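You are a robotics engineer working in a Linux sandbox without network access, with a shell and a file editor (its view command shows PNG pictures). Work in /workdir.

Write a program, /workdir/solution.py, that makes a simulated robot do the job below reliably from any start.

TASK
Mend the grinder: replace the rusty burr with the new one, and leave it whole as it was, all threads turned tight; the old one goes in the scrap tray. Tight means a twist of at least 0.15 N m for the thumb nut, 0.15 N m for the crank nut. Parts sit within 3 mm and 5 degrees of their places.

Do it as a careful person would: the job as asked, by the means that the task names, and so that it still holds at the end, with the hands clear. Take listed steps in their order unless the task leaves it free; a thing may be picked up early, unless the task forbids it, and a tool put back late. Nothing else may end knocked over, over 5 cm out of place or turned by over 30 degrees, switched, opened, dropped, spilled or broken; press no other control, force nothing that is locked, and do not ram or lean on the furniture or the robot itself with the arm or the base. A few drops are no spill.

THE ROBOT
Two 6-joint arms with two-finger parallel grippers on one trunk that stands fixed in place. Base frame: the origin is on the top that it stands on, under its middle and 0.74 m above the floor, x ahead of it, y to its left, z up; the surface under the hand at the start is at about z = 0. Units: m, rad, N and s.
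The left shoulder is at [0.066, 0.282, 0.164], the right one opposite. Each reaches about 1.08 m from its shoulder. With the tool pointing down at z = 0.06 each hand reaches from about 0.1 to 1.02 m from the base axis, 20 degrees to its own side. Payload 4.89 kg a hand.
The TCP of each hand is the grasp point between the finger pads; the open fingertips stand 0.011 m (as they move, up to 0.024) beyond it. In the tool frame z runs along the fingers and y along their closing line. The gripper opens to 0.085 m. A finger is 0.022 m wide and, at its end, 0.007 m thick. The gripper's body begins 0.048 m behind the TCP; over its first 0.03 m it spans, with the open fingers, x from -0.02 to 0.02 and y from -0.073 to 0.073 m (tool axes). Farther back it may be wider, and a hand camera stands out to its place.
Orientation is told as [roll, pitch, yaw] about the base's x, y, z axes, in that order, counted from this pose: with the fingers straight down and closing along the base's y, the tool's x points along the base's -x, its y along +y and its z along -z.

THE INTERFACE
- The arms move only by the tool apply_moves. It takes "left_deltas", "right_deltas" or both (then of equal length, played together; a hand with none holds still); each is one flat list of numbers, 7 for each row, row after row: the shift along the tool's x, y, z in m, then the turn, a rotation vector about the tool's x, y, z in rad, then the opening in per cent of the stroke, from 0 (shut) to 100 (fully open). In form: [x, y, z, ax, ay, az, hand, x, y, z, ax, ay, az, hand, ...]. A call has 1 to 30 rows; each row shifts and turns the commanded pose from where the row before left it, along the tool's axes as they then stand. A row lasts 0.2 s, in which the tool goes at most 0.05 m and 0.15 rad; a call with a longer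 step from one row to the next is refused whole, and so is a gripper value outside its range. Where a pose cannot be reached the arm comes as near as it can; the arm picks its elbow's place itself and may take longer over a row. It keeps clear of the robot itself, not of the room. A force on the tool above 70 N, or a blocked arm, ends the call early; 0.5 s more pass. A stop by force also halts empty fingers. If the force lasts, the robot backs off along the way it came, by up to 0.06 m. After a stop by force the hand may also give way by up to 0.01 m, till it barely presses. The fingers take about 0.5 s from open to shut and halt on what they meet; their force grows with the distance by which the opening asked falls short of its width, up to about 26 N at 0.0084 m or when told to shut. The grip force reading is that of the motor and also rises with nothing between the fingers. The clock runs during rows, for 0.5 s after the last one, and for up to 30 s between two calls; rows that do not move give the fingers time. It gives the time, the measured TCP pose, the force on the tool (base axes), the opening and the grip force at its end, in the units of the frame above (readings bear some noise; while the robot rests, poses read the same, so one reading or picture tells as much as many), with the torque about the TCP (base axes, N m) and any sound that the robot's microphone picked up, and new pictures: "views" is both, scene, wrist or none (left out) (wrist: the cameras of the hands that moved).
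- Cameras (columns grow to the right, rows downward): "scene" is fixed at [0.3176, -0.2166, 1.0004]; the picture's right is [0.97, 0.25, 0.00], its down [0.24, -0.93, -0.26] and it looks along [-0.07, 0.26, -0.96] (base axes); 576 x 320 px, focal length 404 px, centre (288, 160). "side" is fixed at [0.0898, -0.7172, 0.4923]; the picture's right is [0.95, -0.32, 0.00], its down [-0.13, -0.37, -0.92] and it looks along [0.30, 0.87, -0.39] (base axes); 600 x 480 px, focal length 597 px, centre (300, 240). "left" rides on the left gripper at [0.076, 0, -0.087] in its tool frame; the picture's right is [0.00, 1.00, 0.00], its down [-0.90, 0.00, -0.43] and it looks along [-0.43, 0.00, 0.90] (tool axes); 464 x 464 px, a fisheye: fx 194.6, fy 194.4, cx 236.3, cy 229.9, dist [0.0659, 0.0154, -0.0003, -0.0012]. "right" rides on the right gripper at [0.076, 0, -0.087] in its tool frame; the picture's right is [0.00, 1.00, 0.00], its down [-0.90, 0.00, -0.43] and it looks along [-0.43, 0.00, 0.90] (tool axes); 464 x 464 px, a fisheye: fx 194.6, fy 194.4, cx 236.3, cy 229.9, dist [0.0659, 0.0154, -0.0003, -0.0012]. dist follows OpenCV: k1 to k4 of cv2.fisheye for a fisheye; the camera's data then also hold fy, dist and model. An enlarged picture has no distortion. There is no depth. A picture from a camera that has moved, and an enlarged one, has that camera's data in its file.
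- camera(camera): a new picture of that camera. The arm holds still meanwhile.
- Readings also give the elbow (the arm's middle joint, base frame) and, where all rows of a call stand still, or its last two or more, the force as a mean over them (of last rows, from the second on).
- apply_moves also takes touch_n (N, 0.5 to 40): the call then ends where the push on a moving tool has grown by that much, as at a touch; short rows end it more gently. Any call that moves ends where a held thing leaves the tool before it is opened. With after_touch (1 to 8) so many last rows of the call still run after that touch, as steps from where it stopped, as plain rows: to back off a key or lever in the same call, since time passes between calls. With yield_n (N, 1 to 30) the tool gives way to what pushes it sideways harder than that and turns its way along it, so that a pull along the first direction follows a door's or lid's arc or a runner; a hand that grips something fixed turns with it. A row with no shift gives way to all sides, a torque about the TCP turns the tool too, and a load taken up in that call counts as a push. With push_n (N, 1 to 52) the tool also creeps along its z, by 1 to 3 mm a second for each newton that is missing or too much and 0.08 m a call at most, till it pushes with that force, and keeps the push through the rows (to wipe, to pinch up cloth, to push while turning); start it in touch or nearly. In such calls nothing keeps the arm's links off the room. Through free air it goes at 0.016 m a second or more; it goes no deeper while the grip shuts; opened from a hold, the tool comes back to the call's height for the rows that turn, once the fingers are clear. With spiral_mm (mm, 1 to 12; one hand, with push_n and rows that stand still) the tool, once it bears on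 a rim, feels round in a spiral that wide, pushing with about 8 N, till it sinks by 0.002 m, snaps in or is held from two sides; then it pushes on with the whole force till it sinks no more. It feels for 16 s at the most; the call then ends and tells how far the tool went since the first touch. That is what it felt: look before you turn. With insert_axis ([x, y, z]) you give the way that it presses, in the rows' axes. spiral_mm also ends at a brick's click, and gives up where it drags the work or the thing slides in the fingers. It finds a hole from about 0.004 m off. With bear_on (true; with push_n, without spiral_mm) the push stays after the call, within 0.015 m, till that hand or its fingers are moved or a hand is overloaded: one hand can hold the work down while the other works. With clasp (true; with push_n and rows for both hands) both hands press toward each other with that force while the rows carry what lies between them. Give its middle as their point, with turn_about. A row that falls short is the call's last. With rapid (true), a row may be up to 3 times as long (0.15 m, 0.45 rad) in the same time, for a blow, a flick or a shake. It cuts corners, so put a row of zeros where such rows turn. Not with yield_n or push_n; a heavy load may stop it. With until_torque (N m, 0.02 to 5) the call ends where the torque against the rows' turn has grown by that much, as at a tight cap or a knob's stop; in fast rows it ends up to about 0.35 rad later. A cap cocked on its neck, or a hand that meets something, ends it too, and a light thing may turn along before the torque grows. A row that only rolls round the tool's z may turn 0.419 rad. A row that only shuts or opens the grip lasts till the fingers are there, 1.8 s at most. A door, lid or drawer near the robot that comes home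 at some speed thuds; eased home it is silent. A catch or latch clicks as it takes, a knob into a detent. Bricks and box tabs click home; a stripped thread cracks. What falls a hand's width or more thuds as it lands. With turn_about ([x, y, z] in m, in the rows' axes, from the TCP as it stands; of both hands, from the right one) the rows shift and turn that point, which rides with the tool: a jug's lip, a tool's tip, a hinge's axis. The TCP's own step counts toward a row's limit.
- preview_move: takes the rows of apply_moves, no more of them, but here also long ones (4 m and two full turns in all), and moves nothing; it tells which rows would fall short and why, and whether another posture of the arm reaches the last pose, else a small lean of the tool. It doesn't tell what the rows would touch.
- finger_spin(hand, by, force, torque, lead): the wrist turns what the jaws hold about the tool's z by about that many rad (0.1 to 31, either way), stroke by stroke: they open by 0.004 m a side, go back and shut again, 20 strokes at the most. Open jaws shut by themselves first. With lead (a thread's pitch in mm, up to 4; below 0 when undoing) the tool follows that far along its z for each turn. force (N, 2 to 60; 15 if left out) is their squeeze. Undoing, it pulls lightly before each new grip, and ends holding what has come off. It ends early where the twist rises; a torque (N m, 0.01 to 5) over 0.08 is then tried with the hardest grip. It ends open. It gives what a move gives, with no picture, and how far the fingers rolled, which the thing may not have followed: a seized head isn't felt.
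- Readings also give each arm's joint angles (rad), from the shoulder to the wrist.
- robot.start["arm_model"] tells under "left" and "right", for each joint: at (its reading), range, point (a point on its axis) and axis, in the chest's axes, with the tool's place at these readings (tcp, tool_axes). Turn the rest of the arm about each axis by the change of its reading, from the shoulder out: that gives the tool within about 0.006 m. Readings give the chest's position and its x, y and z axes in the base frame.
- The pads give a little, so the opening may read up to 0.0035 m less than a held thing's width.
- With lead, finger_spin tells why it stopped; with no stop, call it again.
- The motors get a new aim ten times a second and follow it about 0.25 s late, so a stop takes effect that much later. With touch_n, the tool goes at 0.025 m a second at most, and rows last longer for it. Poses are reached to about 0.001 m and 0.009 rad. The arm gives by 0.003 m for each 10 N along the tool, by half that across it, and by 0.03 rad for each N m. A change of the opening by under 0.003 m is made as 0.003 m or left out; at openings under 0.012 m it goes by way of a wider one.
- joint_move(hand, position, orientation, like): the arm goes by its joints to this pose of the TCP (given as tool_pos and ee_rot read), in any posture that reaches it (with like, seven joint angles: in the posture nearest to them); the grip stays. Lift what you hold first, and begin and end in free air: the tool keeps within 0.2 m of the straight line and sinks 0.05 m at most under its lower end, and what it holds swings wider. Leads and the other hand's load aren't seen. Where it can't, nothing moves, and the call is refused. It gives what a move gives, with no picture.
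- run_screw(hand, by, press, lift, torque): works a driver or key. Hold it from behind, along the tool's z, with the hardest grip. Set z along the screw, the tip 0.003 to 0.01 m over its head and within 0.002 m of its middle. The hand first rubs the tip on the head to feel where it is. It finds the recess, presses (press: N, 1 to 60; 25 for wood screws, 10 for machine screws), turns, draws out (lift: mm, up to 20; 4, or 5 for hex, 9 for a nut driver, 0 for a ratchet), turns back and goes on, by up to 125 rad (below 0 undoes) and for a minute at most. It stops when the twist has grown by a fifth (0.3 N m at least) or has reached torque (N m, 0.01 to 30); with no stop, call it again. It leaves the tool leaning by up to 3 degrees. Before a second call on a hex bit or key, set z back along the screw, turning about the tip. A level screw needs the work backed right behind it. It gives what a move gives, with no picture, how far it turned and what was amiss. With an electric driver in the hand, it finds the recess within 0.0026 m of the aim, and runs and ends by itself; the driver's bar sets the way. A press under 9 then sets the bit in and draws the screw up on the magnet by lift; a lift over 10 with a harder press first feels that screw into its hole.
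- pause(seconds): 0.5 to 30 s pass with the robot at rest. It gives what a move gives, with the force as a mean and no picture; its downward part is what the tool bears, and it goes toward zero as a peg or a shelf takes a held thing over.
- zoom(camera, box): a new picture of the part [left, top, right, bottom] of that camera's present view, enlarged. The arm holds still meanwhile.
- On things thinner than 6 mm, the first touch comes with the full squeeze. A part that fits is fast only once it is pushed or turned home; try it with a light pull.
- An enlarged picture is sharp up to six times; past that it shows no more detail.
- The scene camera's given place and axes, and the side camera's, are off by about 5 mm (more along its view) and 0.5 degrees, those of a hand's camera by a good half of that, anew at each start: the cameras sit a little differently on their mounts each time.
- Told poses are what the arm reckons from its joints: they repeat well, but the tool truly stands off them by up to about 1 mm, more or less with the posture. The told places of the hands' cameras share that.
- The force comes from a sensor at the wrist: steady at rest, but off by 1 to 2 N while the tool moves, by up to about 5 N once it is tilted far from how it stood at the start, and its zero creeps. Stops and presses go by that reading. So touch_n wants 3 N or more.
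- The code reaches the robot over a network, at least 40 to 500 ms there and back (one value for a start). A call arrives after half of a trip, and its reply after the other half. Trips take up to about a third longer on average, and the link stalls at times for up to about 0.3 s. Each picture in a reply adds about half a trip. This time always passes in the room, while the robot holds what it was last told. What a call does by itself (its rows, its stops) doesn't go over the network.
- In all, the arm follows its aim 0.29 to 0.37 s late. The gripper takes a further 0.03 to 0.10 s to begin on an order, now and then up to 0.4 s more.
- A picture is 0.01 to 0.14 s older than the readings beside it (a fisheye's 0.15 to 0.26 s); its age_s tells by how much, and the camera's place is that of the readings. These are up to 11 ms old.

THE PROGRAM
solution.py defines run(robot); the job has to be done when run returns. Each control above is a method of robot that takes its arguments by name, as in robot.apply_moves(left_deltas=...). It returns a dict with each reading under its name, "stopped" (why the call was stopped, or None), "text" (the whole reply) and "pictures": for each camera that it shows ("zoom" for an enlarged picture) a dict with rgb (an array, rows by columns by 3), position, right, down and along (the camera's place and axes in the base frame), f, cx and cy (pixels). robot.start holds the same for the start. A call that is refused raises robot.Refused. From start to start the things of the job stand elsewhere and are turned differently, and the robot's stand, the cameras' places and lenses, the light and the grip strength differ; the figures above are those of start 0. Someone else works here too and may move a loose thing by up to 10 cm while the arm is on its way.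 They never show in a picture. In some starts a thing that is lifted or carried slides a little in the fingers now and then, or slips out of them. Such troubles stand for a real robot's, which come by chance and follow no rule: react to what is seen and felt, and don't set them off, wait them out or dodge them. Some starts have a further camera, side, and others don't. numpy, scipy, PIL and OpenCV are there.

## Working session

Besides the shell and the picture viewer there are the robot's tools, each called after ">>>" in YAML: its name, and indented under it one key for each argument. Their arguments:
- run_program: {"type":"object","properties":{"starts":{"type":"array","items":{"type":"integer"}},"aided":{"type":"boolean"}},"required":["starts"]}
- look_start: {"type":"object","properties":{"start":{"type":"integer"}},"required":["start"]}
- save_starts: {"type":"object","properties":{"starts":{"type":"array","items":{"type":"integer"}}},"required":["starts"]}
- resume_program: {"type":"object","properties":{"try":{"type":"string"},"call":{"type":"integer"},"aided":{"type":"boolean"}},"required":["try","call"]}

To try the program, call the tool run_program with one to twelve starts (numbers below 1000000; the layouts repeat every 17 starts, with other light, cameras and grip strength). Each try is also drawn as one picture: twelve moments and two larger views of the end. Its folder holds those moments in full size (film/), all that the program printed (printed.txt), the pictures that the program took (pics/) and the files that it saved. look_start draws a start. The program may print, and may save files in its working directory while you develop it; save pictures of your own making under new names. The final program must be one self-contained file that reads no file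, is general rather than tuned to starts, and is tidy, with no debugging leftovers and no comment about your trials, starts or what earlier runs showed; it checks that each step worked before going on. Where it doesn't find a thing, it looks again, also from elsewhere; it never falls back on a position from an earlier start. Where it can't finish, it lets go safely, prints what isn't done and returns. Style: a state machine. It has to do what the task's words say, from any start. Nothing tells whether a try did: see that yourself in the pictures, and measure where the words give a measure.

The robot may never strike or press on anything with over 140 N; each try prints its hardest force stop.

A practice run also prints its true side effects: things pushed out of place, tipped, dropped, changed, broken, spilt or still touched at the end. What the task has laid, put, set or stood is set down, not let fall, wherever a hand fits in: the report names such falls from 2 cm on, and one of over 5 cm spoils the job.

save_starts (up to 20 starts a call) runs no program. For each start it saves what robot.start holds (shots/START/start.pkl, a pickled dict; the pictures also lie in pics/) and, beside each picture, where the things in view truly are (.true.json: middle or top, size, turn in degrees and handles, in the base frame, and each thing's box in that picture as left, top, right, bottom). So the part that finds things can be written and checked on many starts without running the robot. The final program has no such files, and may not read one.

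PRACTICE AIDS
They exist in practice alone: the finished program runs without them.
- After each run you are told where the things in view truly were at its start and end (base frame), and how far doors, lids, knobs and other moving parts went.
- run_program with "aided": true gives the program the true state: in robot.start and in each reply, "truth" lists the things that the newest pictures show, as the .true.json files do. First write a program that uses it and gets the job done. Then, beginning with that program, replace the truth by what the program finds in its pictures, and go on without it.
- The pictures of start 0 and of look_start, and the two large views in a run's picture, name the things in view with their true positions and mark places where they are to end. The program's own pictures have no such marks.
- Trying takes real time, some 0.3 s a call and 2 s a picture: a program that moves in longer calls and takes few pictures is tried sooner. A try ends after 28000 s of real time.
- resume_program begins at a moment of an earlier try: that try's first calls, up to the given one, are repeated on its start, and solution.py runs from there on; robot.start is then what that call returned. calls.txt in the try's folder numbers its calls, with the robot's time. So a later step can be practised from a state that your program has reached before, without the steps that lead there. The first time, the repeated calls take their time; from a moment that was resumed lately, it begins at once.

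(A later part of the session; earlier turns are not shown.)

View /workdir/tmp/scenes.png

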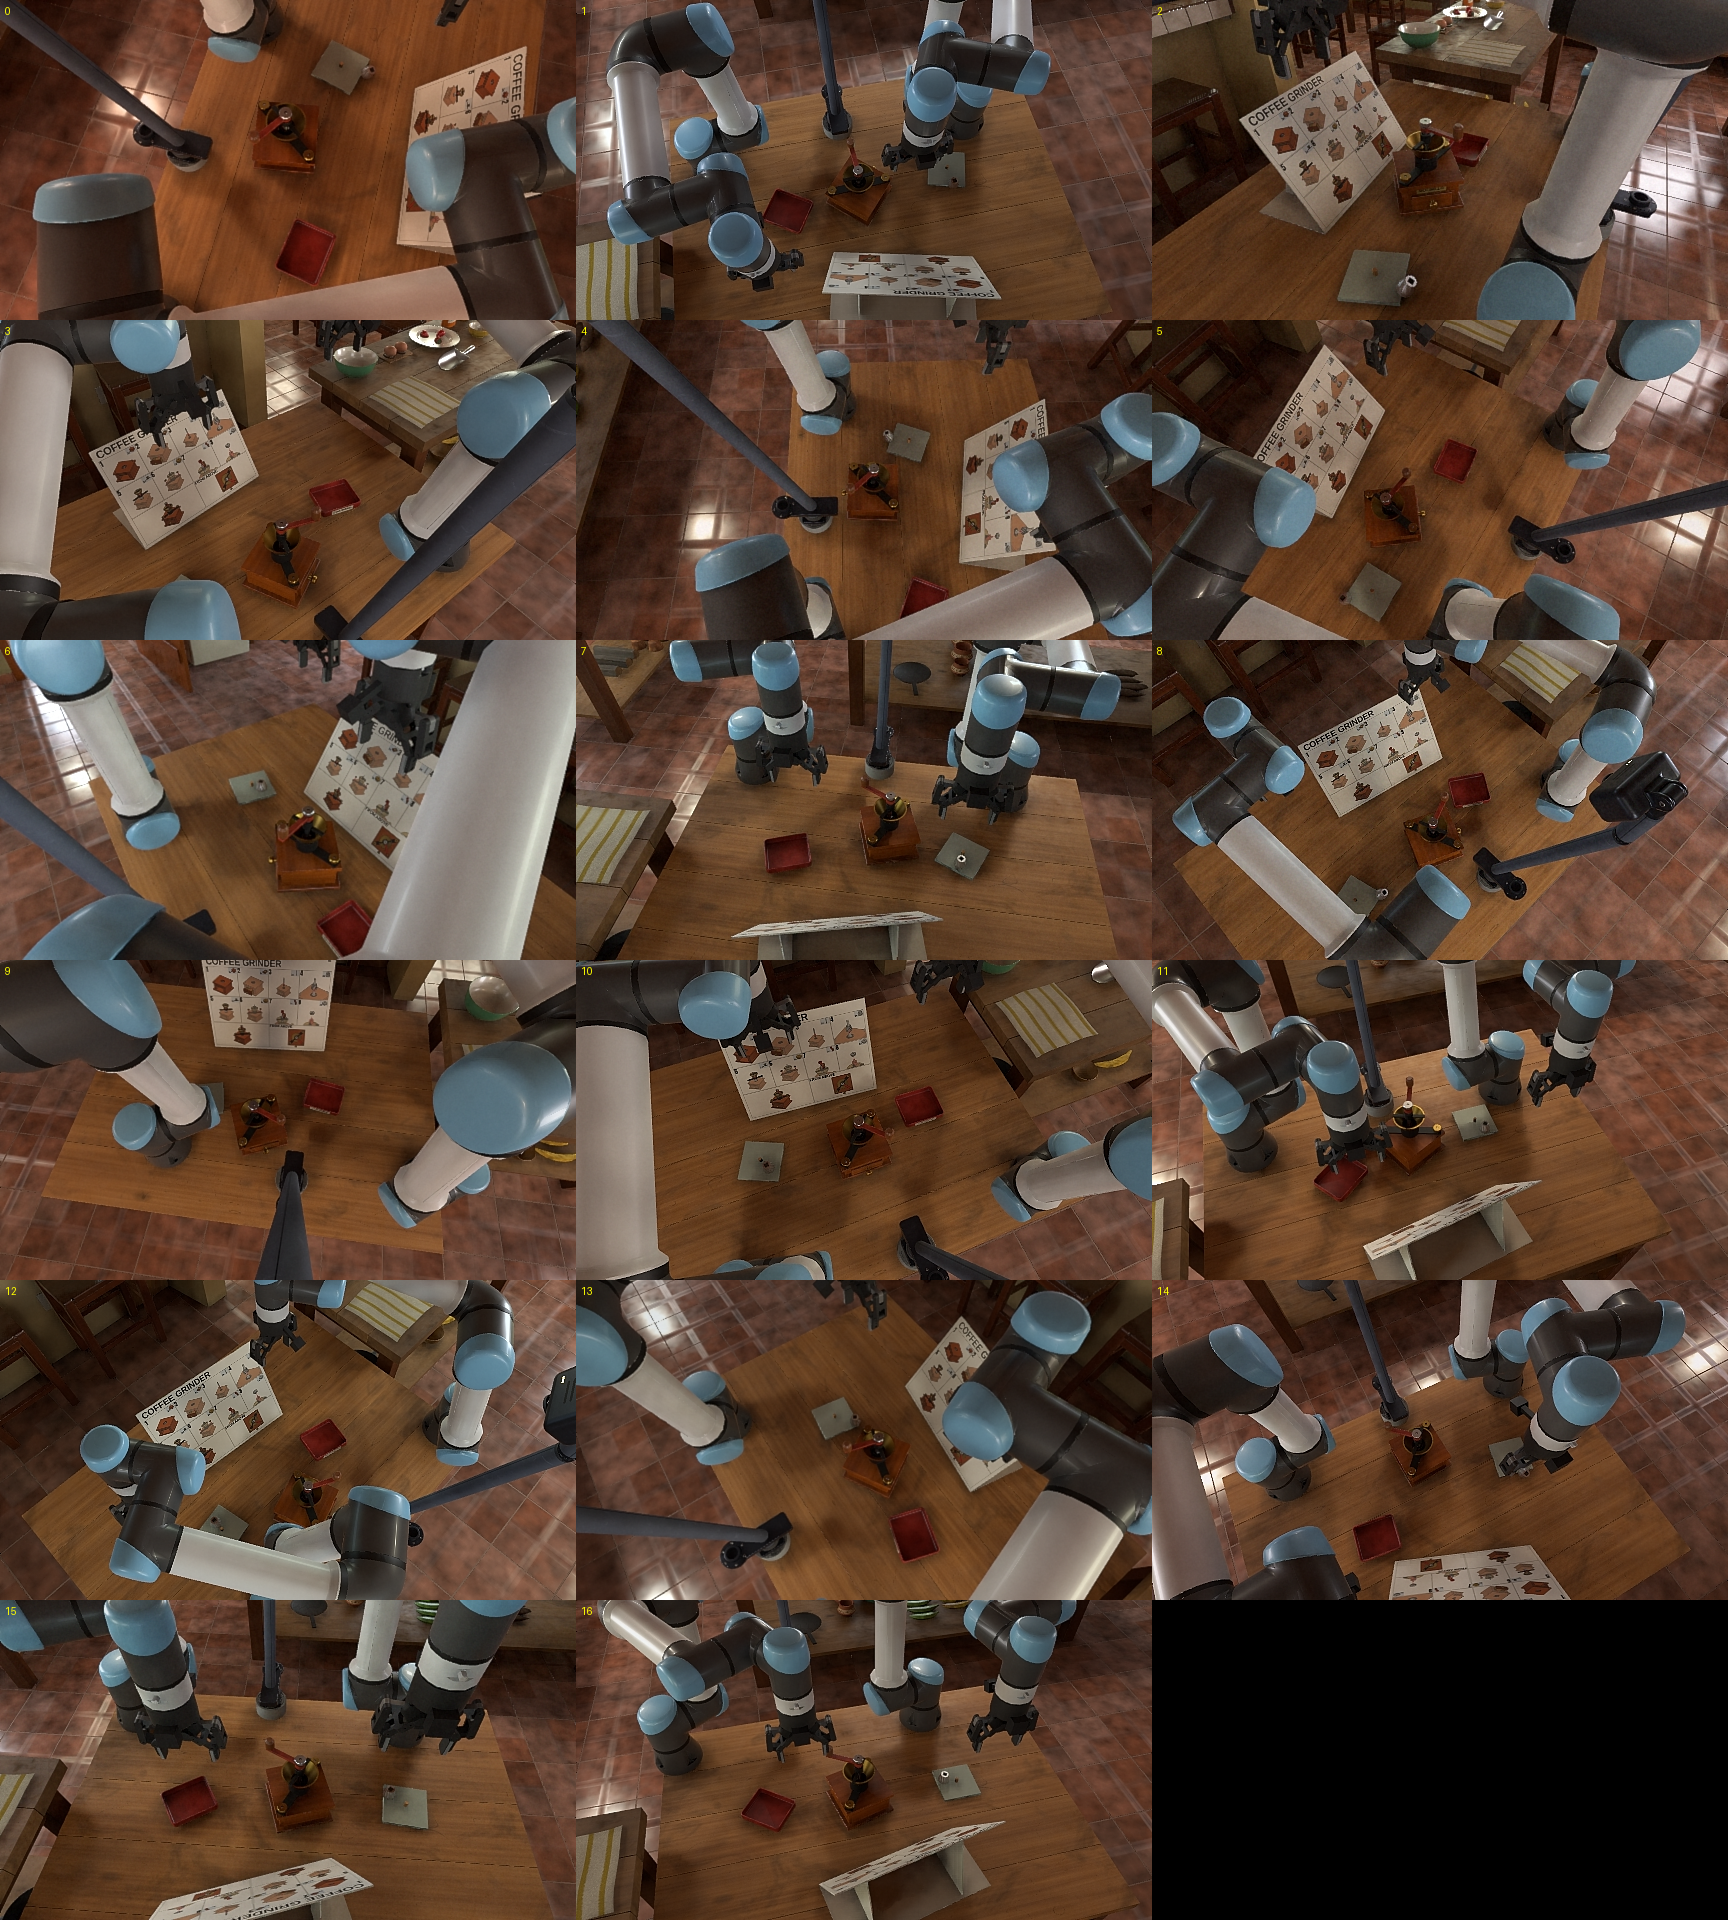

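View /workdir/tmp/side0.png

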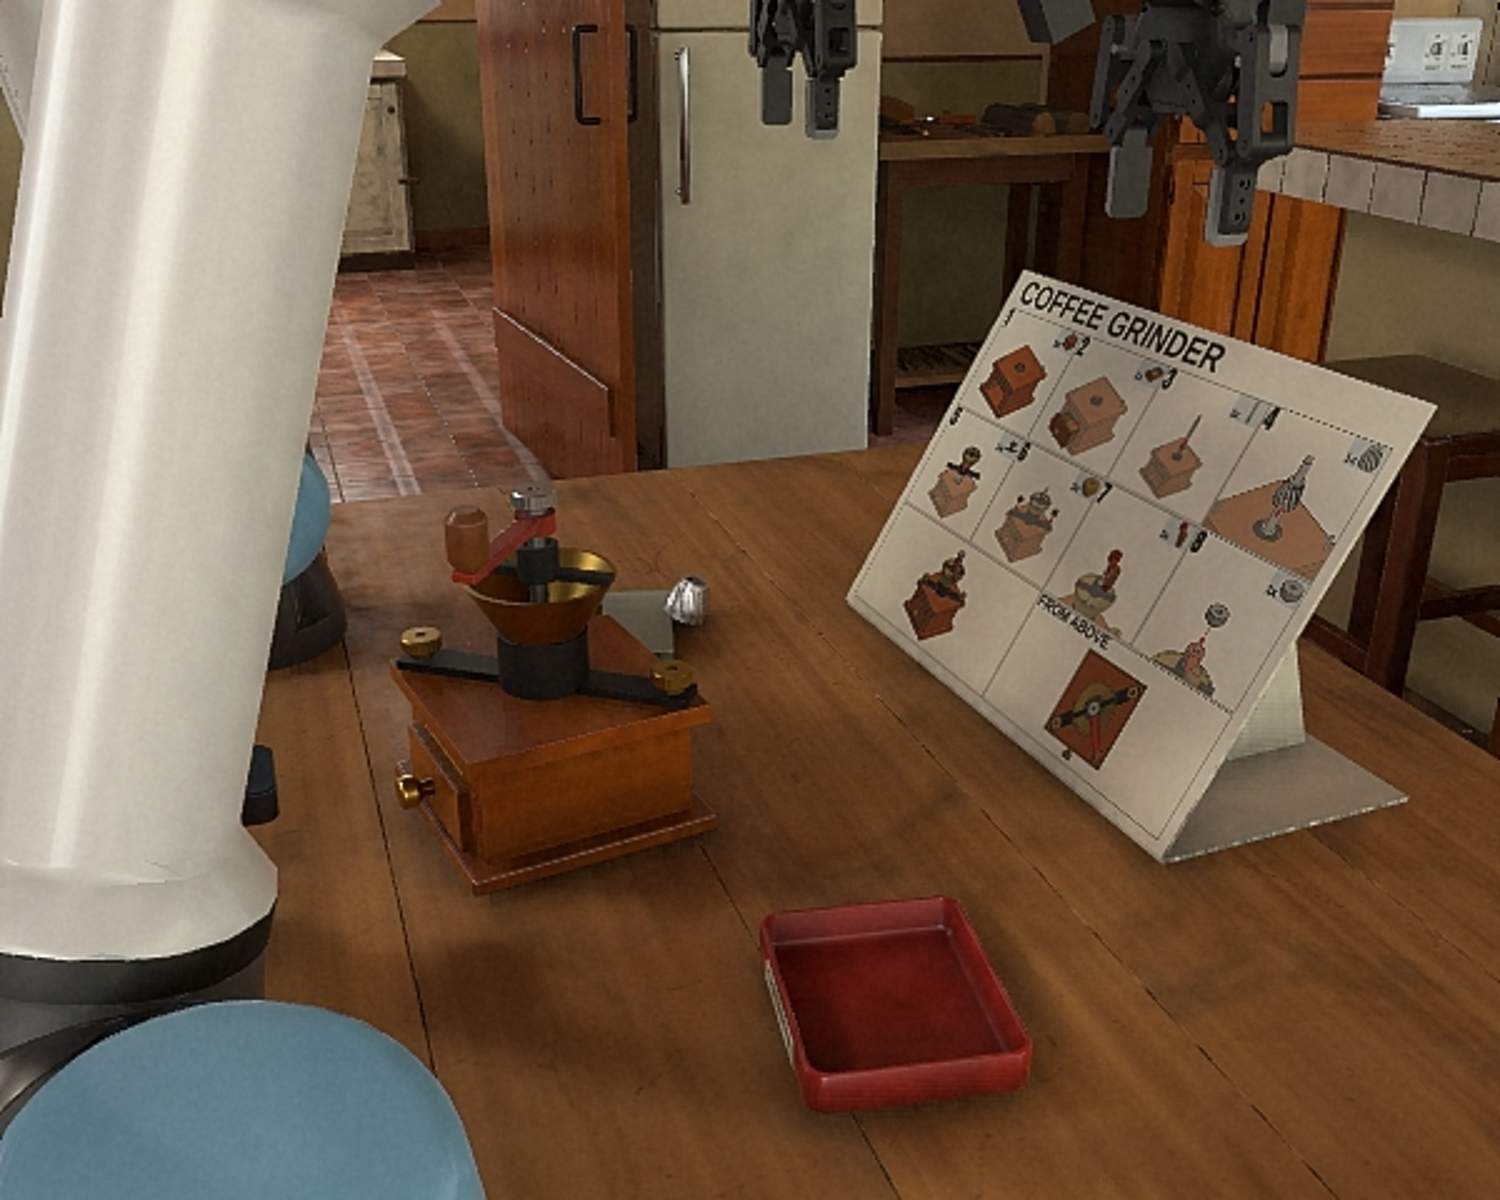

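```bash
cd /workdir; mkdir -p dev; cat > dev/base.py <<'E'
import math, pickle, time
import numpy as np, cv2
from scipy.spatial.transform import Rotation as Rot
from PIL import Image
np.set_printoptions(precision=4, suppress=True, linewidth=160)
R0 = np.diag([-1., 1., -1.])
def rot_of(rpy): return Rot.from_euler('xyz', rpy).as_matrix() @ R0
def rpy_of(R): return Rot.from_matrix(R @ R0).as_euler('xyz')
def down(yaw, pitch=0., roll=0.): return rot_of([roll, pitch, yaw])
class Bot:
    def __init__(s, robot):
        s.r = robot; s.last = robot.start; s.open = {h: min(100, robot.start[h+'_opening']/0.085*100) for h in ('left','right')}
        s.truth = robot.start.get('truth'); s.n = 0
    def take(s, r):
        if 'left_tool_pos' in r: s.last = r
        return r
    def p(s, h): return np.array(s.last[h+'_tool_pos'])
    def R(s, h): return rot_of(s.last[h+'_ee_rot'])
    def rows(s, h, p, R, grip=None, step=0.04, astep=0.14, hold=0, p0=None, Ra=None):
        p0 = s.p(h) if p0 is None else p0; Ra = s.R(h) if Ra is None else Ra
        if grip is not None: s.open[h] = grip
        rv = Rot.from_matrix(Ra.T @ R).as_rotvec()
        n = max(1, math.ceil(np.linalg.norm(p-p0)/step), math.ceil(np.linalg.norm(rv)/astep))
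        out = []; Rc = Ra
        for i in range(n):
            out.append(list(Rc.T @ ((p-p0)/n)) + list(rv/n) + [s.open[h]])
            Rc = Rc @ Rot.from_rotvec(rv/n).as_matrix()
        out += [[0]*6+[s.open[h]]]*hold
        return out
    def play(s, h, rows, **kw):
        for i in range(0, len(rows), 30):
            r = s.take(s.r.apply_moves(**{h+'_deltas': [float(v) for row in rows[i:i+30] for v in row]}, **kw))
            if r['stopped']: print('STOP', r['stopped']); break
        return r
    def go(s, h, p, R=None, grip=None, step=0.04, hold=0, astep=0.14, **kw):
        p = np.array(p, float); R = s.R(h) if R is None else R
        return s.play(h, s.rows(h, p, R, grip, step, astep, hold), **kw)
    def show(s, h, tag=''):
        L = s.last
        print(tag, 't=%.1f'%L['clock'], h, s.p(h), np.array(L[h+'_ee_rot']), 'F', L[h+'_wrist_force'], 'T', L[h+'_torque'], 'open', L[h+'_opening'], 'ff', L[h+'_finger_force'], 'q', L[h+'_joint angles'], L['stopped'])
    def save(s, name, pic):
        Image.fromarray(pic['rgb']).save(name+'.png'); pickle.dump((pic, {k:v for k,v in s.last.items() if k!='pictures'}), open(name+'.pkl','wb'))
    def cam(s, c, name):
        r = s.take(s.r.camera(camera=c)); s.save(name, r['pictures'][c]); return r['pictures'][c]
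    def zoom(s, c, box, name):
        r = s.take(s.r.zoom(camera=c, box=[int(round(v)) for v in box])); s.save(name, r['pictures']['zoom']); return r['pictures']['zoom']
    def zoom_at(s, c, pic, P, half, name):
        u, v = project(pic, P)
        return s.zoom(c, [u-half, v-half, u+half, v+half], name)
def project(c, P):
    d = np.asarray(P, float) - c['position']
    x, y, z = d @ c['right'], d @ c['down'], d @ c['along']
    if c.get('model') == 'fisheye':
        r = np.hypot(x, y); th = np.arctan2(r, z); k = c['dist']
        td = th*(1+k[0]*th**2+k[1]*th**4+k[2]*th**6+k[3]*th**8); sc = td/np.maximum(r,1e-9)
        return np.stack([c['cx']+c['f']*x*sc, c['cy']+c['fy']*y*sc], -1)
    return np.stack([c['cx']+c['f']*x/z, c['cy']+c.get('fy',c['f'])*y/z], -1)
def thing(T, name):
    T = T['things'] if isinstance(T, dict) else T
    return [t for t in T if t['name']==name]
E
cat > dev/e1.py <<'E'
def run(robot):
    b = Bot(robot)
    print(b.truth)
    G = np.array([0.234,0.0915,0.])
    b.zoom('side',[335,100,580,350],'leaf_side')
    b.zoom('side',[150,180,300,330],'gr_side')
    b.go('left',[0.32,0.36,0.14],down(0)); b.show('left')
    pic=b.cam('left','board'); z=b.zoom_at('left',pic,[0.399,0.339,0.02],40,'burr_z')
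    print({k:(v if k!='rgb' else v.shape) for k,v in z.items()}); print(b.last['text'])
    z=b.zoom_at('left',pic,[0.322,0.34,0.02],90,'board_z')
    b.go('left',[0.32,0.50,0.35],down(0)); b.show('left')
    b.go('right',[0.40,0.10,0.36],down(0)); b.show('right')
    b.go('right',[0.42,0.11,0.30],down(0,-0.6)); b.show('right')
    pic=b.cam('right','leaf'); b.zoom_at('right',pic,[0.62,0.128,0.133],130,'leaf_z')
    b.zoom_at('right',pic,[0.62,0.02,0.15],60,'leaf_z1'); b.zoom_at('right',pic,[0.62,0.22,0.15],60,'leaf_z2')
    b.go('right',[0.31,0.0915,0.30],down(0)); b.show('right')
    pic=b.cam('right','top'); b.zoom_at('right',pic,G+[0,0,0.15],100,'top_z'); b.zoom_at('right',pic,G+[0,0,0.205],40,'top_z2')
    b.go('right',[0.30,-0.10,0.30],down(1.57)); b.show('right')
    b.go('right',[0.234,-0.05,0.17],down(1.57,-0.6)); b.show('right')
    pic=b.cam('right','obl'); b.zoom_at('right',pic,G+[0,0,0.15],90,'obl_z'); b.zoom_at('right',pic,G+[0,0,0.19],40,'obl_z2')
    b.zoom_at('right',pic,[0.301,0.045,0.1],38,'obl_z3')
    b.go('right',[0.30,-0.15,0.35],down(1.57)); b.show('right')
E
cat dev/base.py dev/e1.py > solution.py
```

```text
(no output)
```

>>> run_program:
  starts: [0]
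  aided: true

```text
start 0: the program ran to its end; ended at 21 s after 24 calls; force stops 0; side effects: none; picture: runs/002_start0/film.png
truly, at the start (base frame, m): grinder box middle [0.234, 0.092, 0.053], turned -80.0 degrees; grounds box middle [0.209, 0.087, 0.035], turned -80.0 degrees; grinder spindle middle [0.234, 0.091, 0.137], turned -125.0 degrees; burr middle [0.399, 0.339, 0.02], turned -50.0 degrees; grinder hopper middle [0.234, 0.092, 0.133], turned -35.0 degrees; grinder crank middle [0.209, 0.056, 0.207], turned -125.0 degrees; thumb nut middle [0.167, 0.139, 0.101], turned -80.0 degrees; thumb nut middle [0.301, 0.045, 0.101], turned -80.0 degrees; crank nut middle [0.233, 0.091, 0.205], turned -125.0 degrees; rusty burr middle [0.234, 0.091, 0.107], turned -125.0 degrees; grinder scrap top [0.352, -0.165, 0.004], turned -99.0 degrees; grinder leaflet middle [0.642, 0.128, 0.133], turned -86.0 degrees; spares board middle [0.322, 0.34, 0.013], turned -105.0 degrees; scrap tray middle [0.352, -0.165, 0.013], turned -99.0 degrees
truly, at the end (base frame, m): grinder box middle [0.234, 0.092, 0.053], turned -80.0 degrees; grounds box middle [0.209, 0.087, 0.035], turned -80.0 degrees; grinder spindle middle [0.234, 0.091, 0.137], turned -125.0 degrees; burr middle [0.399, 0.339, 0.02], turned -50.0 degrees; grinder hopper middle [0.234, 0.092, 0.133], turned -35.0 degrees; grinder crank middle [0.209, 0.056, 0.207], turned -125.0 degrees; thumb nut middle [0.167, 0.139, 0.101], turned -80.0 degrees; thumb nut middle [0.301, 0.045, 0.101], turned -80.0 degrees; crank nut middle [0.233, 0.091, 0.205], turned -125.0 degrees; rusty burr middle [0.234, 0.091, 0.107], turned -125.0 degrees; grinder scrap top [0.352, -0.165,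 0.004], turned -99.0 degrees; scrap tray middle [0.352, -0.165, 0.013], turned -99.0 degrees; spares board middle [0.322, 0.34, 0.013], turned -105.0 degrees
truly, parts that move: brown mailer left outer wall turns from 90 (shut) to 0 (open) degrees: 0 at the start, 0 to 0 on the way, 0 at the end
0.11, 0.025], 'yaw': -99.0, 'tilt': 0, 'foot_top_z': [0.0, 0.025]}]
 t=2.9 left [0.3197 0.3597 0.1403] [-0.002 -0.002 -0.002] F [0.6, 0.1, 0.7] T [-0.01, 0.09, 0.02] open 0.0852 ff 0.1 q [-0.302, -0.597, 0.0, 2.513, 1.918, 1.569, -0.302] None
{'position': array([0.2435, 0.3584, 0.2261]), 'right': array([0.0007, 1.    , 0.0003]), 'down': array([ 0.9025, -0.0008,  0.4307]), 'along': array([ 0.4307, -0.0001, -0.9025]), 'f': 1054.9, 'cx': 316.0, 'cy': 5.0, 'age_s': 0.225, 'rgb': (464, 464, 3)}
clock: 2.9
left_tool_pos: [0.3197, 0.3597, 0.1403]
left_ee_rot: [-0.002, -0.002, -0.002]
left_wrist_force: [0.6, 0.1, 0.7]
left_torque: [-0.01, 0.09, 0.02]
left_opening: 0.0852
left_finger_force: 0.1
left_joint angles: [-0.302, -0.597, 0.0, 2.513, 1.918, 1.569, -0.302]
left_elbow: [-0.1659, 0.3421, 0.516]
right_tool_pos: [0.5604, -0.029, 0.3725]
right_ee_rot: [0.0, 0.0, 0.0]
right_wrist_force: [0.0, 0.0, -0.1]
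right_torque: [-0.01, 0.0, 0.0]
right_opening: 0.0852
right_finger_force: 0.2
right_joint angles: [0.45, 0.314, 0.0, 1.138, 1.454, 1.571, 0.45]
right_elbow: [0.1751, -0.3561, 0.5682]
left joints allow a turn about the tool's z of: [2.618, -3.316]
chest position: [-0.0001, -0.0002, 0.1642]
chest axes: [[1.0, 0.0, 0.0], [0.0, 1.0, 0.0], [0.0, 0.0, 1.0]]
 t=5.7 left [0.32   0.5001 0.3506] [-0.002 -0.002 -0.002] F [0.3, -0.2, 0.3] T [0.04, 0.05, 0.01] open 0.0852 ff 0.1 q [-0.817, -0.62, 0.0, 1.977, 1.36, 1.567, -0.819] None
 t=7.7 right [0.4002 0.1003 0.3595] [-0.002 -0.002  0.   ] F [0.0, 0.3, -0.4] T [-0.03, -0.01, 0.01] open 0.0852 ff 0.1 q [0.775, 0.276, 0.0, 1.222, 1.497, 1.574, 0.777] None
 t=9.4 right [0.4201 0.11   0.3002] [ 0.004 -0.595  0.   ] F [0.2, -0.3, -2.6] T [0.02, -0.12, 0.04] open 0.0852 ff 0.0 q [0.935, 0.218, 0.0, 1.653, 2.257, 2.037, 0.843] None
 t=12.2 right [0.3096 0.092  0.3008] [ 0.002 -0.009  0.   ] F [0.3, 0.5, -0.2] T [-0.05, 0.06, 0.0] open 0.0852 ff 0.1 q [0.881, 0.148, 0.0, 1.531, 1.684, 1.576, 0.881] None
 t=16.1 right [ 0.2999 -0.1005  0.2996] [ 0.003 -0.003  1.569] F [0.1, 0.7, -0.1] T [-0.1, 0.03, 0.0] open 0.0852 ff 0.1 q [0.583, -0.272, 0.0, 1.923, 1.649, 1.567, -0.986] None
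 t=17.8 right [ 0.2333 -0.0511  0.17  ] [ 0.005 -0.59   1.569] F [-1.1, -0.4, 1.0] T [-0.05, -0.12, -0.05] open 0.0852 ff 0.1 q [0.454, -0.403, 0.0, 2.543, 2.423, 1.045, -1.04] None
 t=20.7 right [ 0.2999 -0.1502  0.3496] [-0.004 -0.007  1.568] F [0.2, 0.5, -0.6] T [-0.07, 0.03, -0.01] open 0.0852 ff 0.0 q [0.461, -0.38, 0.0, 1.868, 1.494, 1.566, -1.108] None
```

```bash
cd /workdir; ls -R runs/002_start0 | head -80; cat runs/002_start0/calls.txt | cut -c1-200 | head -8; cat > dev/mont.py <<'E'
import sys
from PIL import Image, ImageDraw
def mont(files, out, cols=3, size=None):
    ims=[Image.open(f).convert('RGB') for f in files]
    if size: ims=[i.resize((size,int(size*i.size[1]/i.size[0])),Image.BICUBIC) for i in ims]
    w=max(i.size[0] for i in ims); h=max(i.size[1] for i in ims)
    W=Image.new('RGB',(w*min(cols,len(ims)),h*((len(ims)+cols-1)//cols)))
    for k,(f,i) in enumerate(zip(files,ims)):
        ImageDraw.Draw(i).text((3,3),'/'.join(f.split('/')[-2:]),fill='yellow'); W.paste(i,((k%cols)*w,(k//cols)*h))
    W.save(out)
if __name__=='__main__':
    mont(sys.argv[4:], sys.argv[1], int(sys.argv[2]), int(sys.argv[3]))
E
```

```text
runs/002_start0:
board.pkl
board.png
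board_z.pkl
board_z.png
burr_z.pkl
burr_z.png
calls.txt
film
film.png
gr_side.pkl
gr_side.png
leaf.pkl
leaf.png
leaf_side.pkl
leaf_side.png
leaf_z.pkl
leaf_z.png
leaf_z1.pkl
leaf_z1.png
leaf_z2.pkl
leaf_z2.png
obl.pkl
obl.png
obl_z.pkl
obl_z.png
obl_z2.pkl
obl_z2.png
obl_z3.pkl
obl_z3.png
pics
printed.txt
solution.py
top.pkl
top.png
top_z.pkl
top_z.png
top_z2.pkl
top_z2.png

runs/002_start0/film:
00_0s.png
01_0s.png
02_6s.png
03_6s.png
04_6s.png
05_12s.png
06_12s.png
07_18s.png
08_18s.png
09_18s.png
10_21s.png
11_21s.png

runs/002_start0/pics:
000_left.json
000_left.png
000_right.json
000_right.png
000_scene.json
000_scene.png
000_side.json
000_side.png
001_zoom.json
001_zoom.png
002_zoom.json
002_zoom.png
004_left.json
004_left.png
005_zoom.json
005_zoom.png
006_zoom.json
006_zoom.png
011_right.json
011_right.png
012_zoom.json
012_zoom.png
013_zoom.json
013_zoom.png
014_zoom.json
1 0.1 s zoom
2 0.3 s zoom
3 2.9 s apply_moves
4 3.0 s camera
5 3.2 s zoom
6 3.4 s zoom
7 5.7 s apply_moves
8 7.7 s apply_moves
```

```bash
cd /workdir/runs/002_start0; python3 ../../dev/mont.py ../../tmp/a.png 2 750 leaf_side.png leaf_z.png leaf_z1.png leaf_z2.png; python3 ../../dev/mont.py ../../tmp/b.png 3 600 gr_side.png top.png top_z.png top_z2.png obl.png obl_z.png obl_z2.png obl_z3.png burr_z.png
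```

```text
(no output)
```

View /workdir/tmp/a.png

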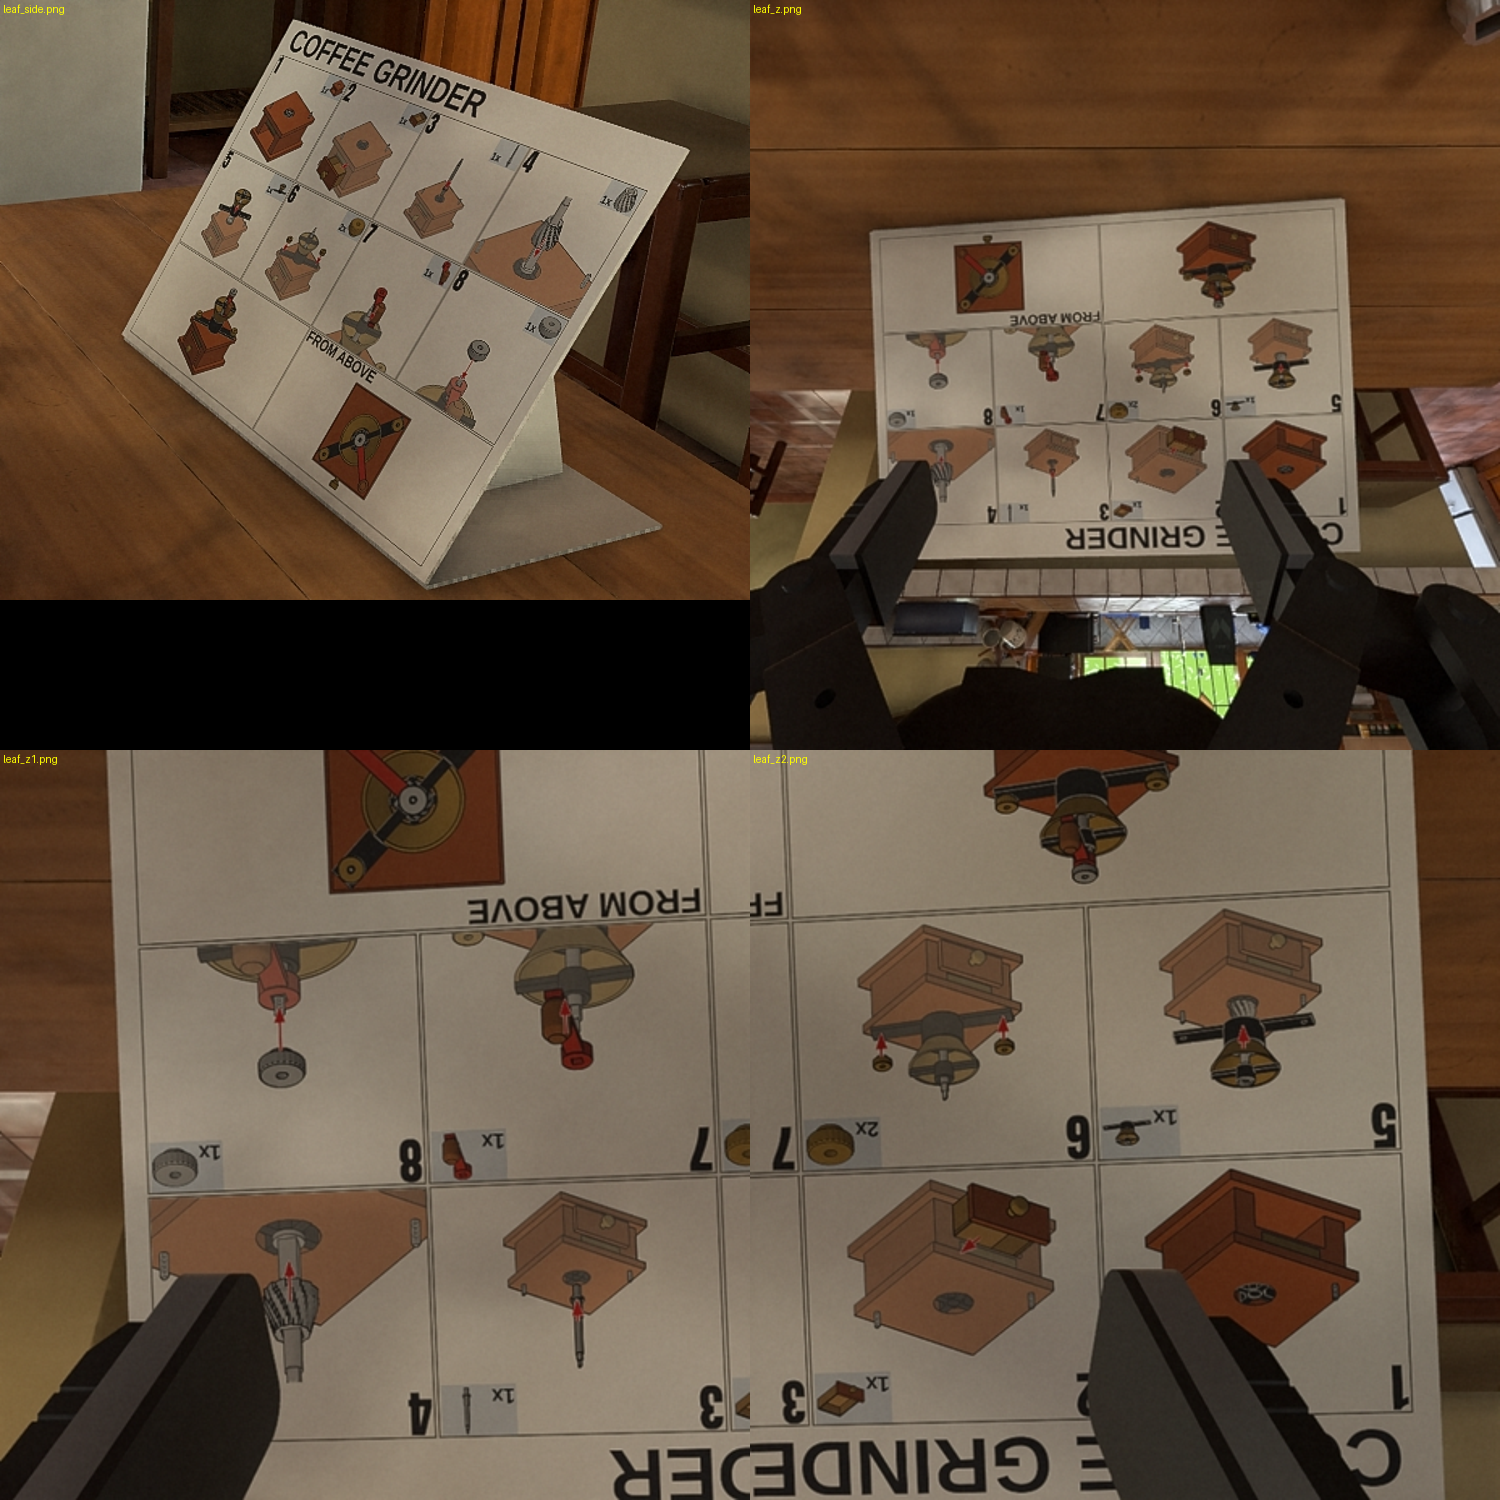

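View /workdir/tmp/b.png

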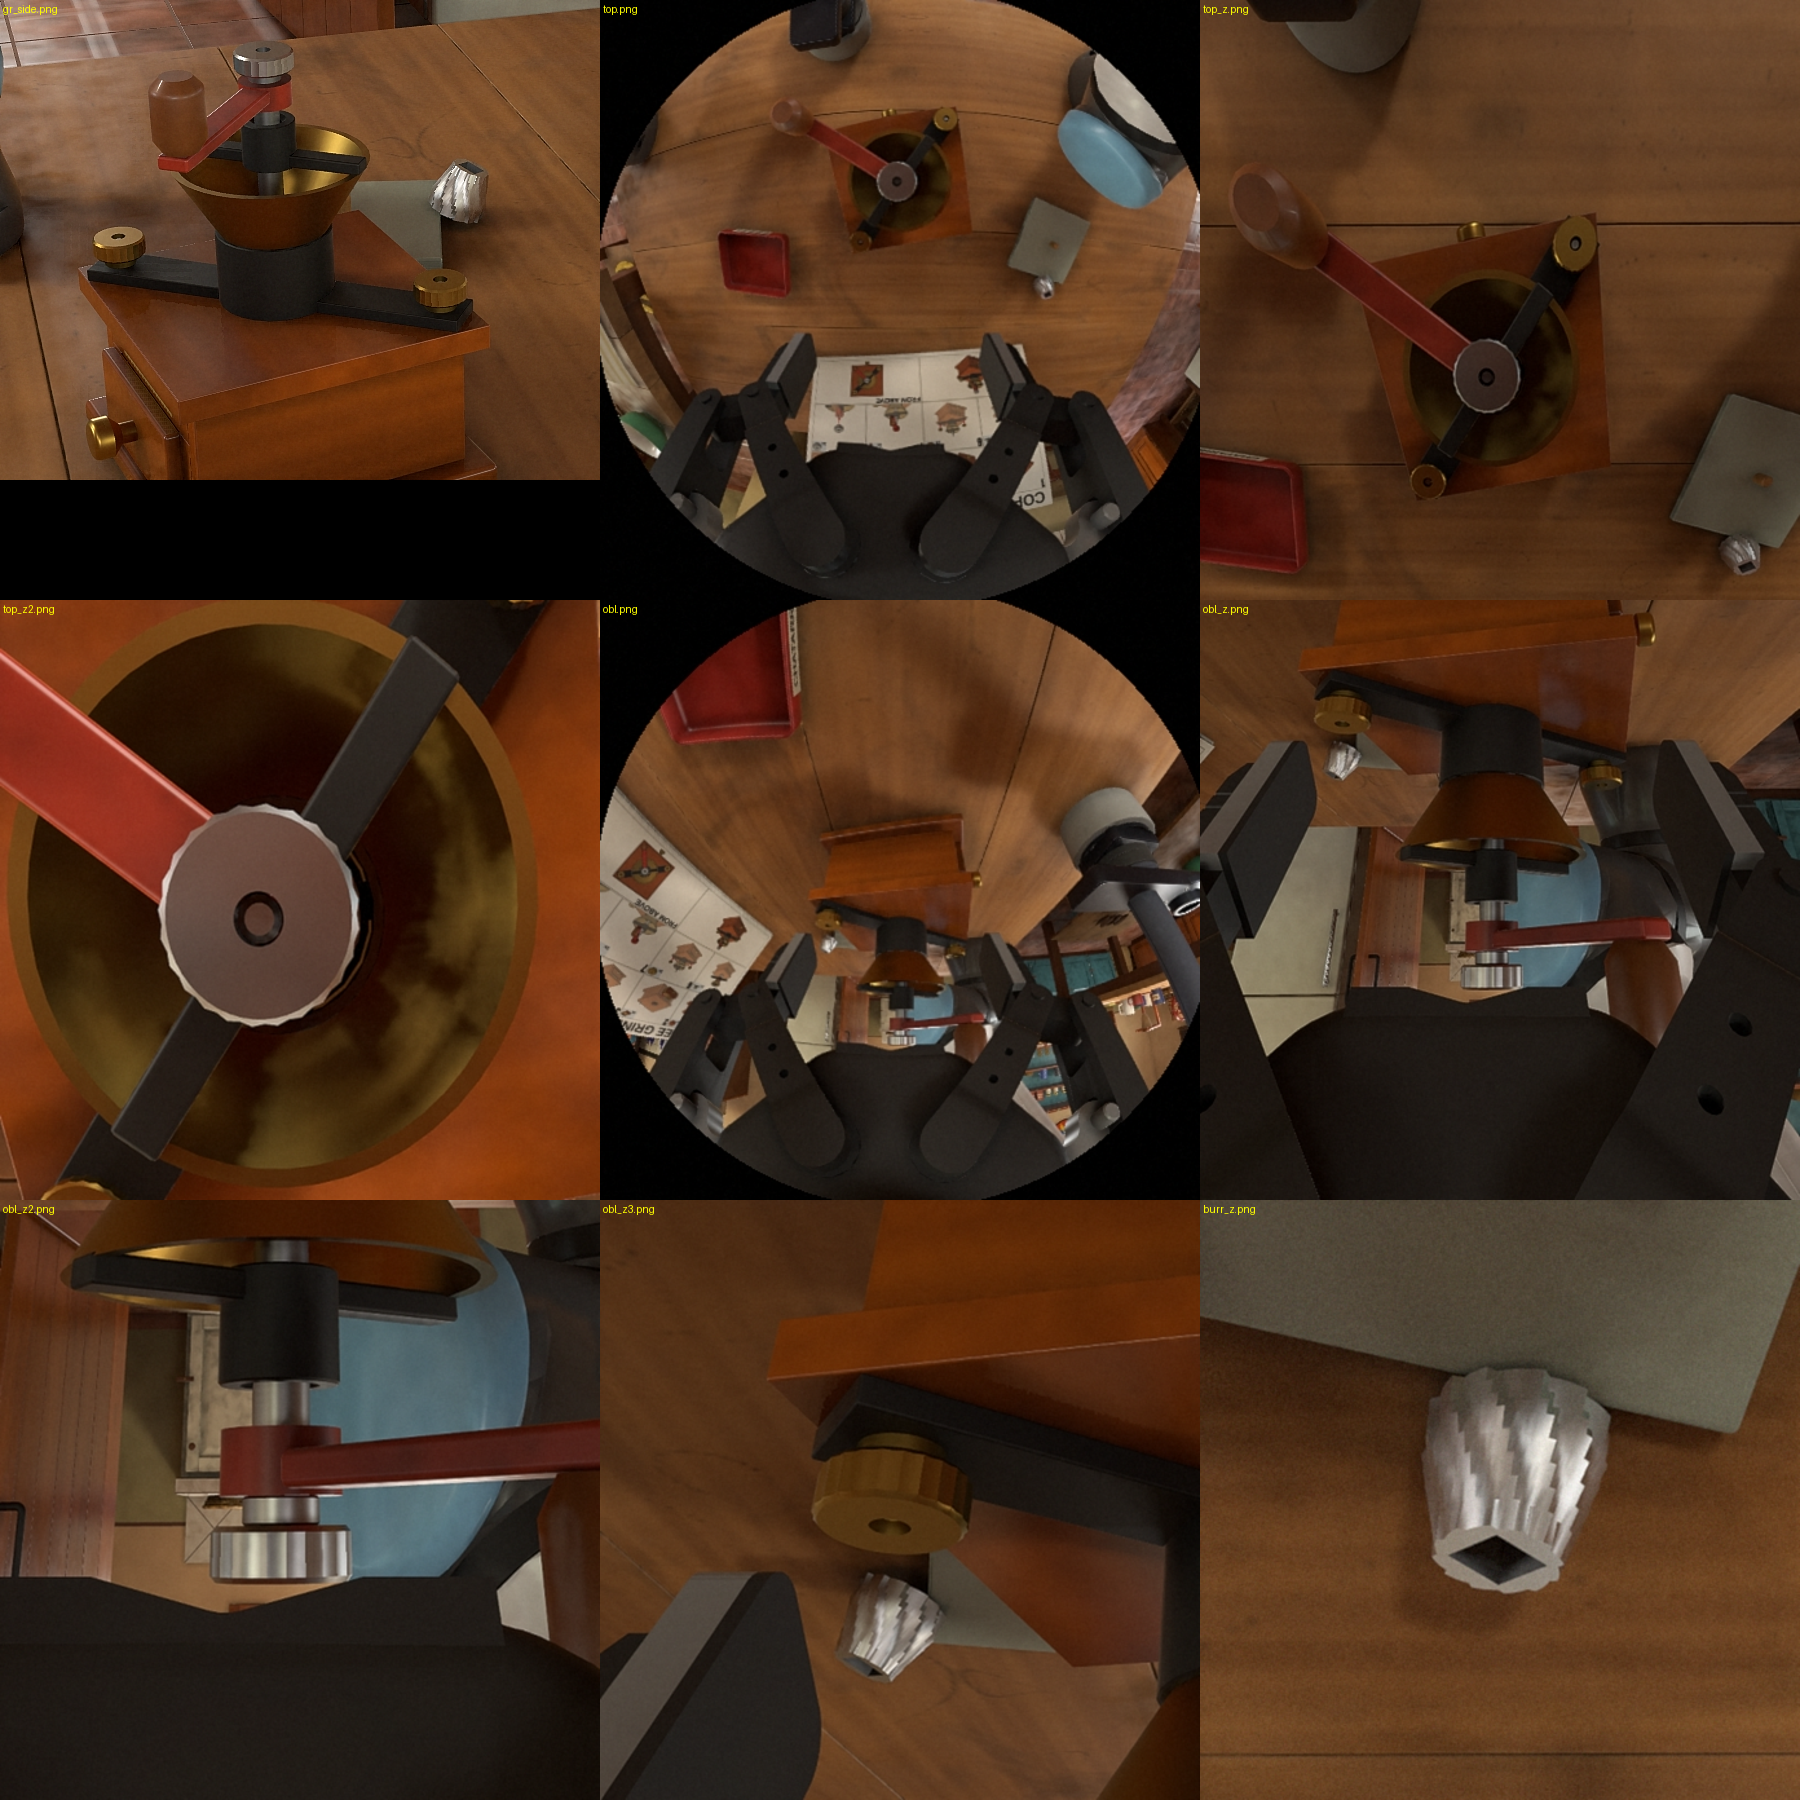

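```bash
cd /workdir; cat >> dev/base.py <<'E'
def tr(b, names=None, cam='scene'):
    r = b.take(b.r.camera(camera=cam))
    for t in r.get('truth', []):
        if names is None or any(n in t['name'] for n in names): print('     T', t['name'], t.get('centre'), t.get('yaw'), t.get('tilt'))
def txt(r):
    skip=('clock','left_','right_','chest','left joints','right joints')
    print('   TXT', [l for l in r['text'].split('\n') if not l.startswith(skip)], {k:v for k,v in r.items() if not k.startswith(skip+('text','pictures','truth'))})
E
cat > dev/e2.py <<'E'
def run(robot):
    b = Bot(robot)
    G = np.array([0.2333,0.0912,0.])
    b.go('left',[0.32,0.50,0.35],down(0))
    b.go('right',G+[0,0,0.30],down(0.8),grip=50); b.show('right')
    b.go('right',G+[0,0,0.30],down(0.8),grip=50); b.show('right')
    b.go('right',G+[0,0,0.2225],down(0.8),step=0.02); b.show('right')
    b.zoom('side',[150,130,300,280],'s0')
    pic=b.cam('right','w0')
    for i in range(4):
        r=b.take(robot.finger_spin(hand='right',by=-1.0,force=20,lead=-1.0)); b.show('right'); txt(r)
        tr(b,['crank','spindle','grinder box'],'side')
    b.zoom('side',[150,130,300,280],'s1')
    r=b.take(robot.finger_spin(hand='right',by=-6.0,force=20,lead=-1.0)); b.show('right'); txt(r)
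    tr(b,['crank','spindle','grinder box'],'side')
    b.zoom('side',[150,130,300,280],'s2')
    pic=b.cam('right','w1')
E
cat dev/base.py dev/e2.py > solution.py
```

```text
(no output)
```

>>> run_program:
  starts: [0]
  aided: true

```text
start 0: the program ran to its end; ended at 85 s after 19 calls; force stops 0; side effects: none; picture: runs/003_start0/film.png
truly, at the start (base frame, m): grinder box middle [0.234, 0.092, 0.053], turned -80.0 degrees; grounds box middle [0.209, 0.087, 0.035], turned -80.0 degrees; grinder spindle middle [0.234, 0.091, 0.137], turned -125.0 degrees; burr middle [0.399, 0.339, 0.02], turned -50.0 degrees; grinder hopper middle [0.234, 0.092, 0.133], turned -35.0 degrees; grinder crank middle [0.209, 0.056, 0.207], turned -125.0 degrees; thumb nut middle [0.167, 0.139, 0.101], turned -80.0 degrees; thumb nut middle [0.301, 0.045, 0.101], turned -80.0 degrees; crank nut middle [0.233, 0.091, 0.205], turned -125.0 degrees; rusty burr middle [0.234, 0.091, 0.107], turned -125.0 degrees; grinder scrap top [0.352, -0.165, 0.004], turned -99.0 degrees; grinder leaflet middle [0.642, 0.128, 0.133], turned -86.0 degrees; spares board middle [0.322, 0.34, 0.013], turned -105.0 degrees; scrap tray middle [0.352, -0.165, 0.013], turned -99.0 degrees
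truly, at the end (base frame, m): grinder box middle [0.234, 0.092, 0.053], turned -80.0 degrees; grounds box middle [0.209, 0.087, 0.035], turned -80.0 degrees; grinder spindle middle [0.234, 0.092, 0.137], turned 87.0 degrees; burr middle [0.399, 0.339, 0.02], turned -50.0 degrees; grinder hopper middle [0.234, 0.092, 0.133], turned -35.0 degrees; grinder crank middle [0.236, 0.135, 0.207], turned 87.0 degrees; thumb nut middle [0.167, 0.139, 0.101], turned -80.0 degrees; thumb nut middle [0.301, 0.045, 0.101], turned -80.0 degrees; crank nut middle [0.234, 0.093, 0.205], turned 88.0 degrees; rusty burr middle [0.234, 0.092, 0.107], turned 88.0 degrees; grinder scrap top [0.352, -0.165, 0.004], turned -99.0 degrees; spares board middle [0.322, 0.34, 0.013], turned -105.0 degrees; scrap tray middle [0.352, -0.165, 0.013], turned -99.0 degrees; grinder leaflet middle [0.642, 0.128, 0.133], turned -86.0 degrees
T [-0.02, 0.07, 0.01] open 0.0427 ff 0.0 q [0.993, 0.119, 0.0, 1.77, 1.89, 1.574, 0.194] None
 t=14.2 right [0.2343 0.091  0.2222] [-0.004 -0.003  1.796] F [-0.2, 0.5, 0.1] T [-0.07, -0.04, 0.01] open 0.0391 ff 0.0 q [0.991, 0.117, 0.0, 1.772, 1.894, 1.569, -0.806] None
   TXT ['fingers rolled: -0.995', 'strokes: 1'] {'stopped': None, 'fingers rolled': -0.995, 'strokes': 1}
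     T grinder box [0.234, 0.092, 0.053] -80.0 0
     T grinder spindle [0.234, 0.091, 0.137] -68.0 1
     T grinder crank [0.25, 0.051, 0.207] -68.0 1
     T crank nut [0.234, 0.091, 0.205] -68.0 1
 t=20.9 right [0.2343 0.091  0.2223] [-0.005  0.     2.801] F [0.3, 0.4, 0.1] T [-0.05, 0.05, 0.01] open 0.0391 ff 0.1 q [0.991, 0.117, 0.0, 1.772, 1.894, 1.569, -1.81] None
   TXT ['fingers rolled: -0.995', 'strokes: 1'] {'stopped': None, 'fingers rolled': -0.995, 'strokes': 1}
     T grinder box [0.234, 0.092, 0.053] -80.0 0
     T grinder spindle [0.234, 0.091, 0.137] -10.0 0
     T grinder crank [0.276, 0.083, 0.207] -10.0 0
     T crank nut [0.235, 0.091, 0.205] -10.0 0
 t=35.5 right [0.2338 0.0923 0.2223] [-0.005  0.002  2.731] F [-0.1, 0.2, -0.3] T [-0.03, -0.01, -0.01] open 0.0403 ff 0.2 q [0.993, 0.119, 0.0, 1.768, 1.894, 1.573, -1.738] None
   TXT ['fingers rolled: -0.995', 'strokes: 2'] {'stopped': None, 'fingers rolled': -0.995, 'strokes': 2}
     T grinder box [0.234, 0.092, 0.053] -80.0 0
     T grinder spindle [0.234, 0.092, 0.137] 47.0 0
     T grinder crank [0.264, 0.123, 0.207] 47.0 0
     T crank nut [0.235, 0.092, 0.205] 47.0 0
 t=49.5 right [0.2346 0.0914 0.2223] [-0.01  -0.002  2.667] F [-0.2, 0.2, -0.2] T [-0.04, -0.02, 0.0] open 0.0391 ff 0.0 q [0.99, 0.115, 0.0, 1.775, 1.901, 1.567, -1.677] None
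   TXT ['fingers rolled: -0.995', 'strokes: 2'] {'stopped': None, 'fingers rolled': -0.995, 'strokes': 2}
     T grinder box [0.234, 0.092, 0.053] -80.0 0
     T grinder spindle [0.234, 0.092, 0.137] 104.0 0
     T grinder crank [0.224, 0.133, 0.207] 104.0 0
     T crank nut [0.234, 0.092, 0.205] 104.0 0
 t=84.7 right [0.2337 0.091  0.223 ] [-0.011 -0.009  2.38 ] F [-0.3, 0.6, 0.4] T [-0.08, -0.05, -0.01] open 0.0391 ff 0.1 q [0.99, 0.112, 0.0, 1.777, 1.901, 1.564, -1.393] None
   TXT ['fingers rolled: -6.004', 'strokes: 3'] {'stopped': None, 'fingers rolled': -6.004, 'strokes': 3}
     T grinder box [0.234, 0.092, 0.053] -80.0 0
     T grinder spindle [0.234, 0.092, 0.137] 87.0 0
     T grinder crank [0.236, 0.135, 0.207] 87.0 0
     T crank nut [0.234, 0.093, 0.205] 88.0 0
```

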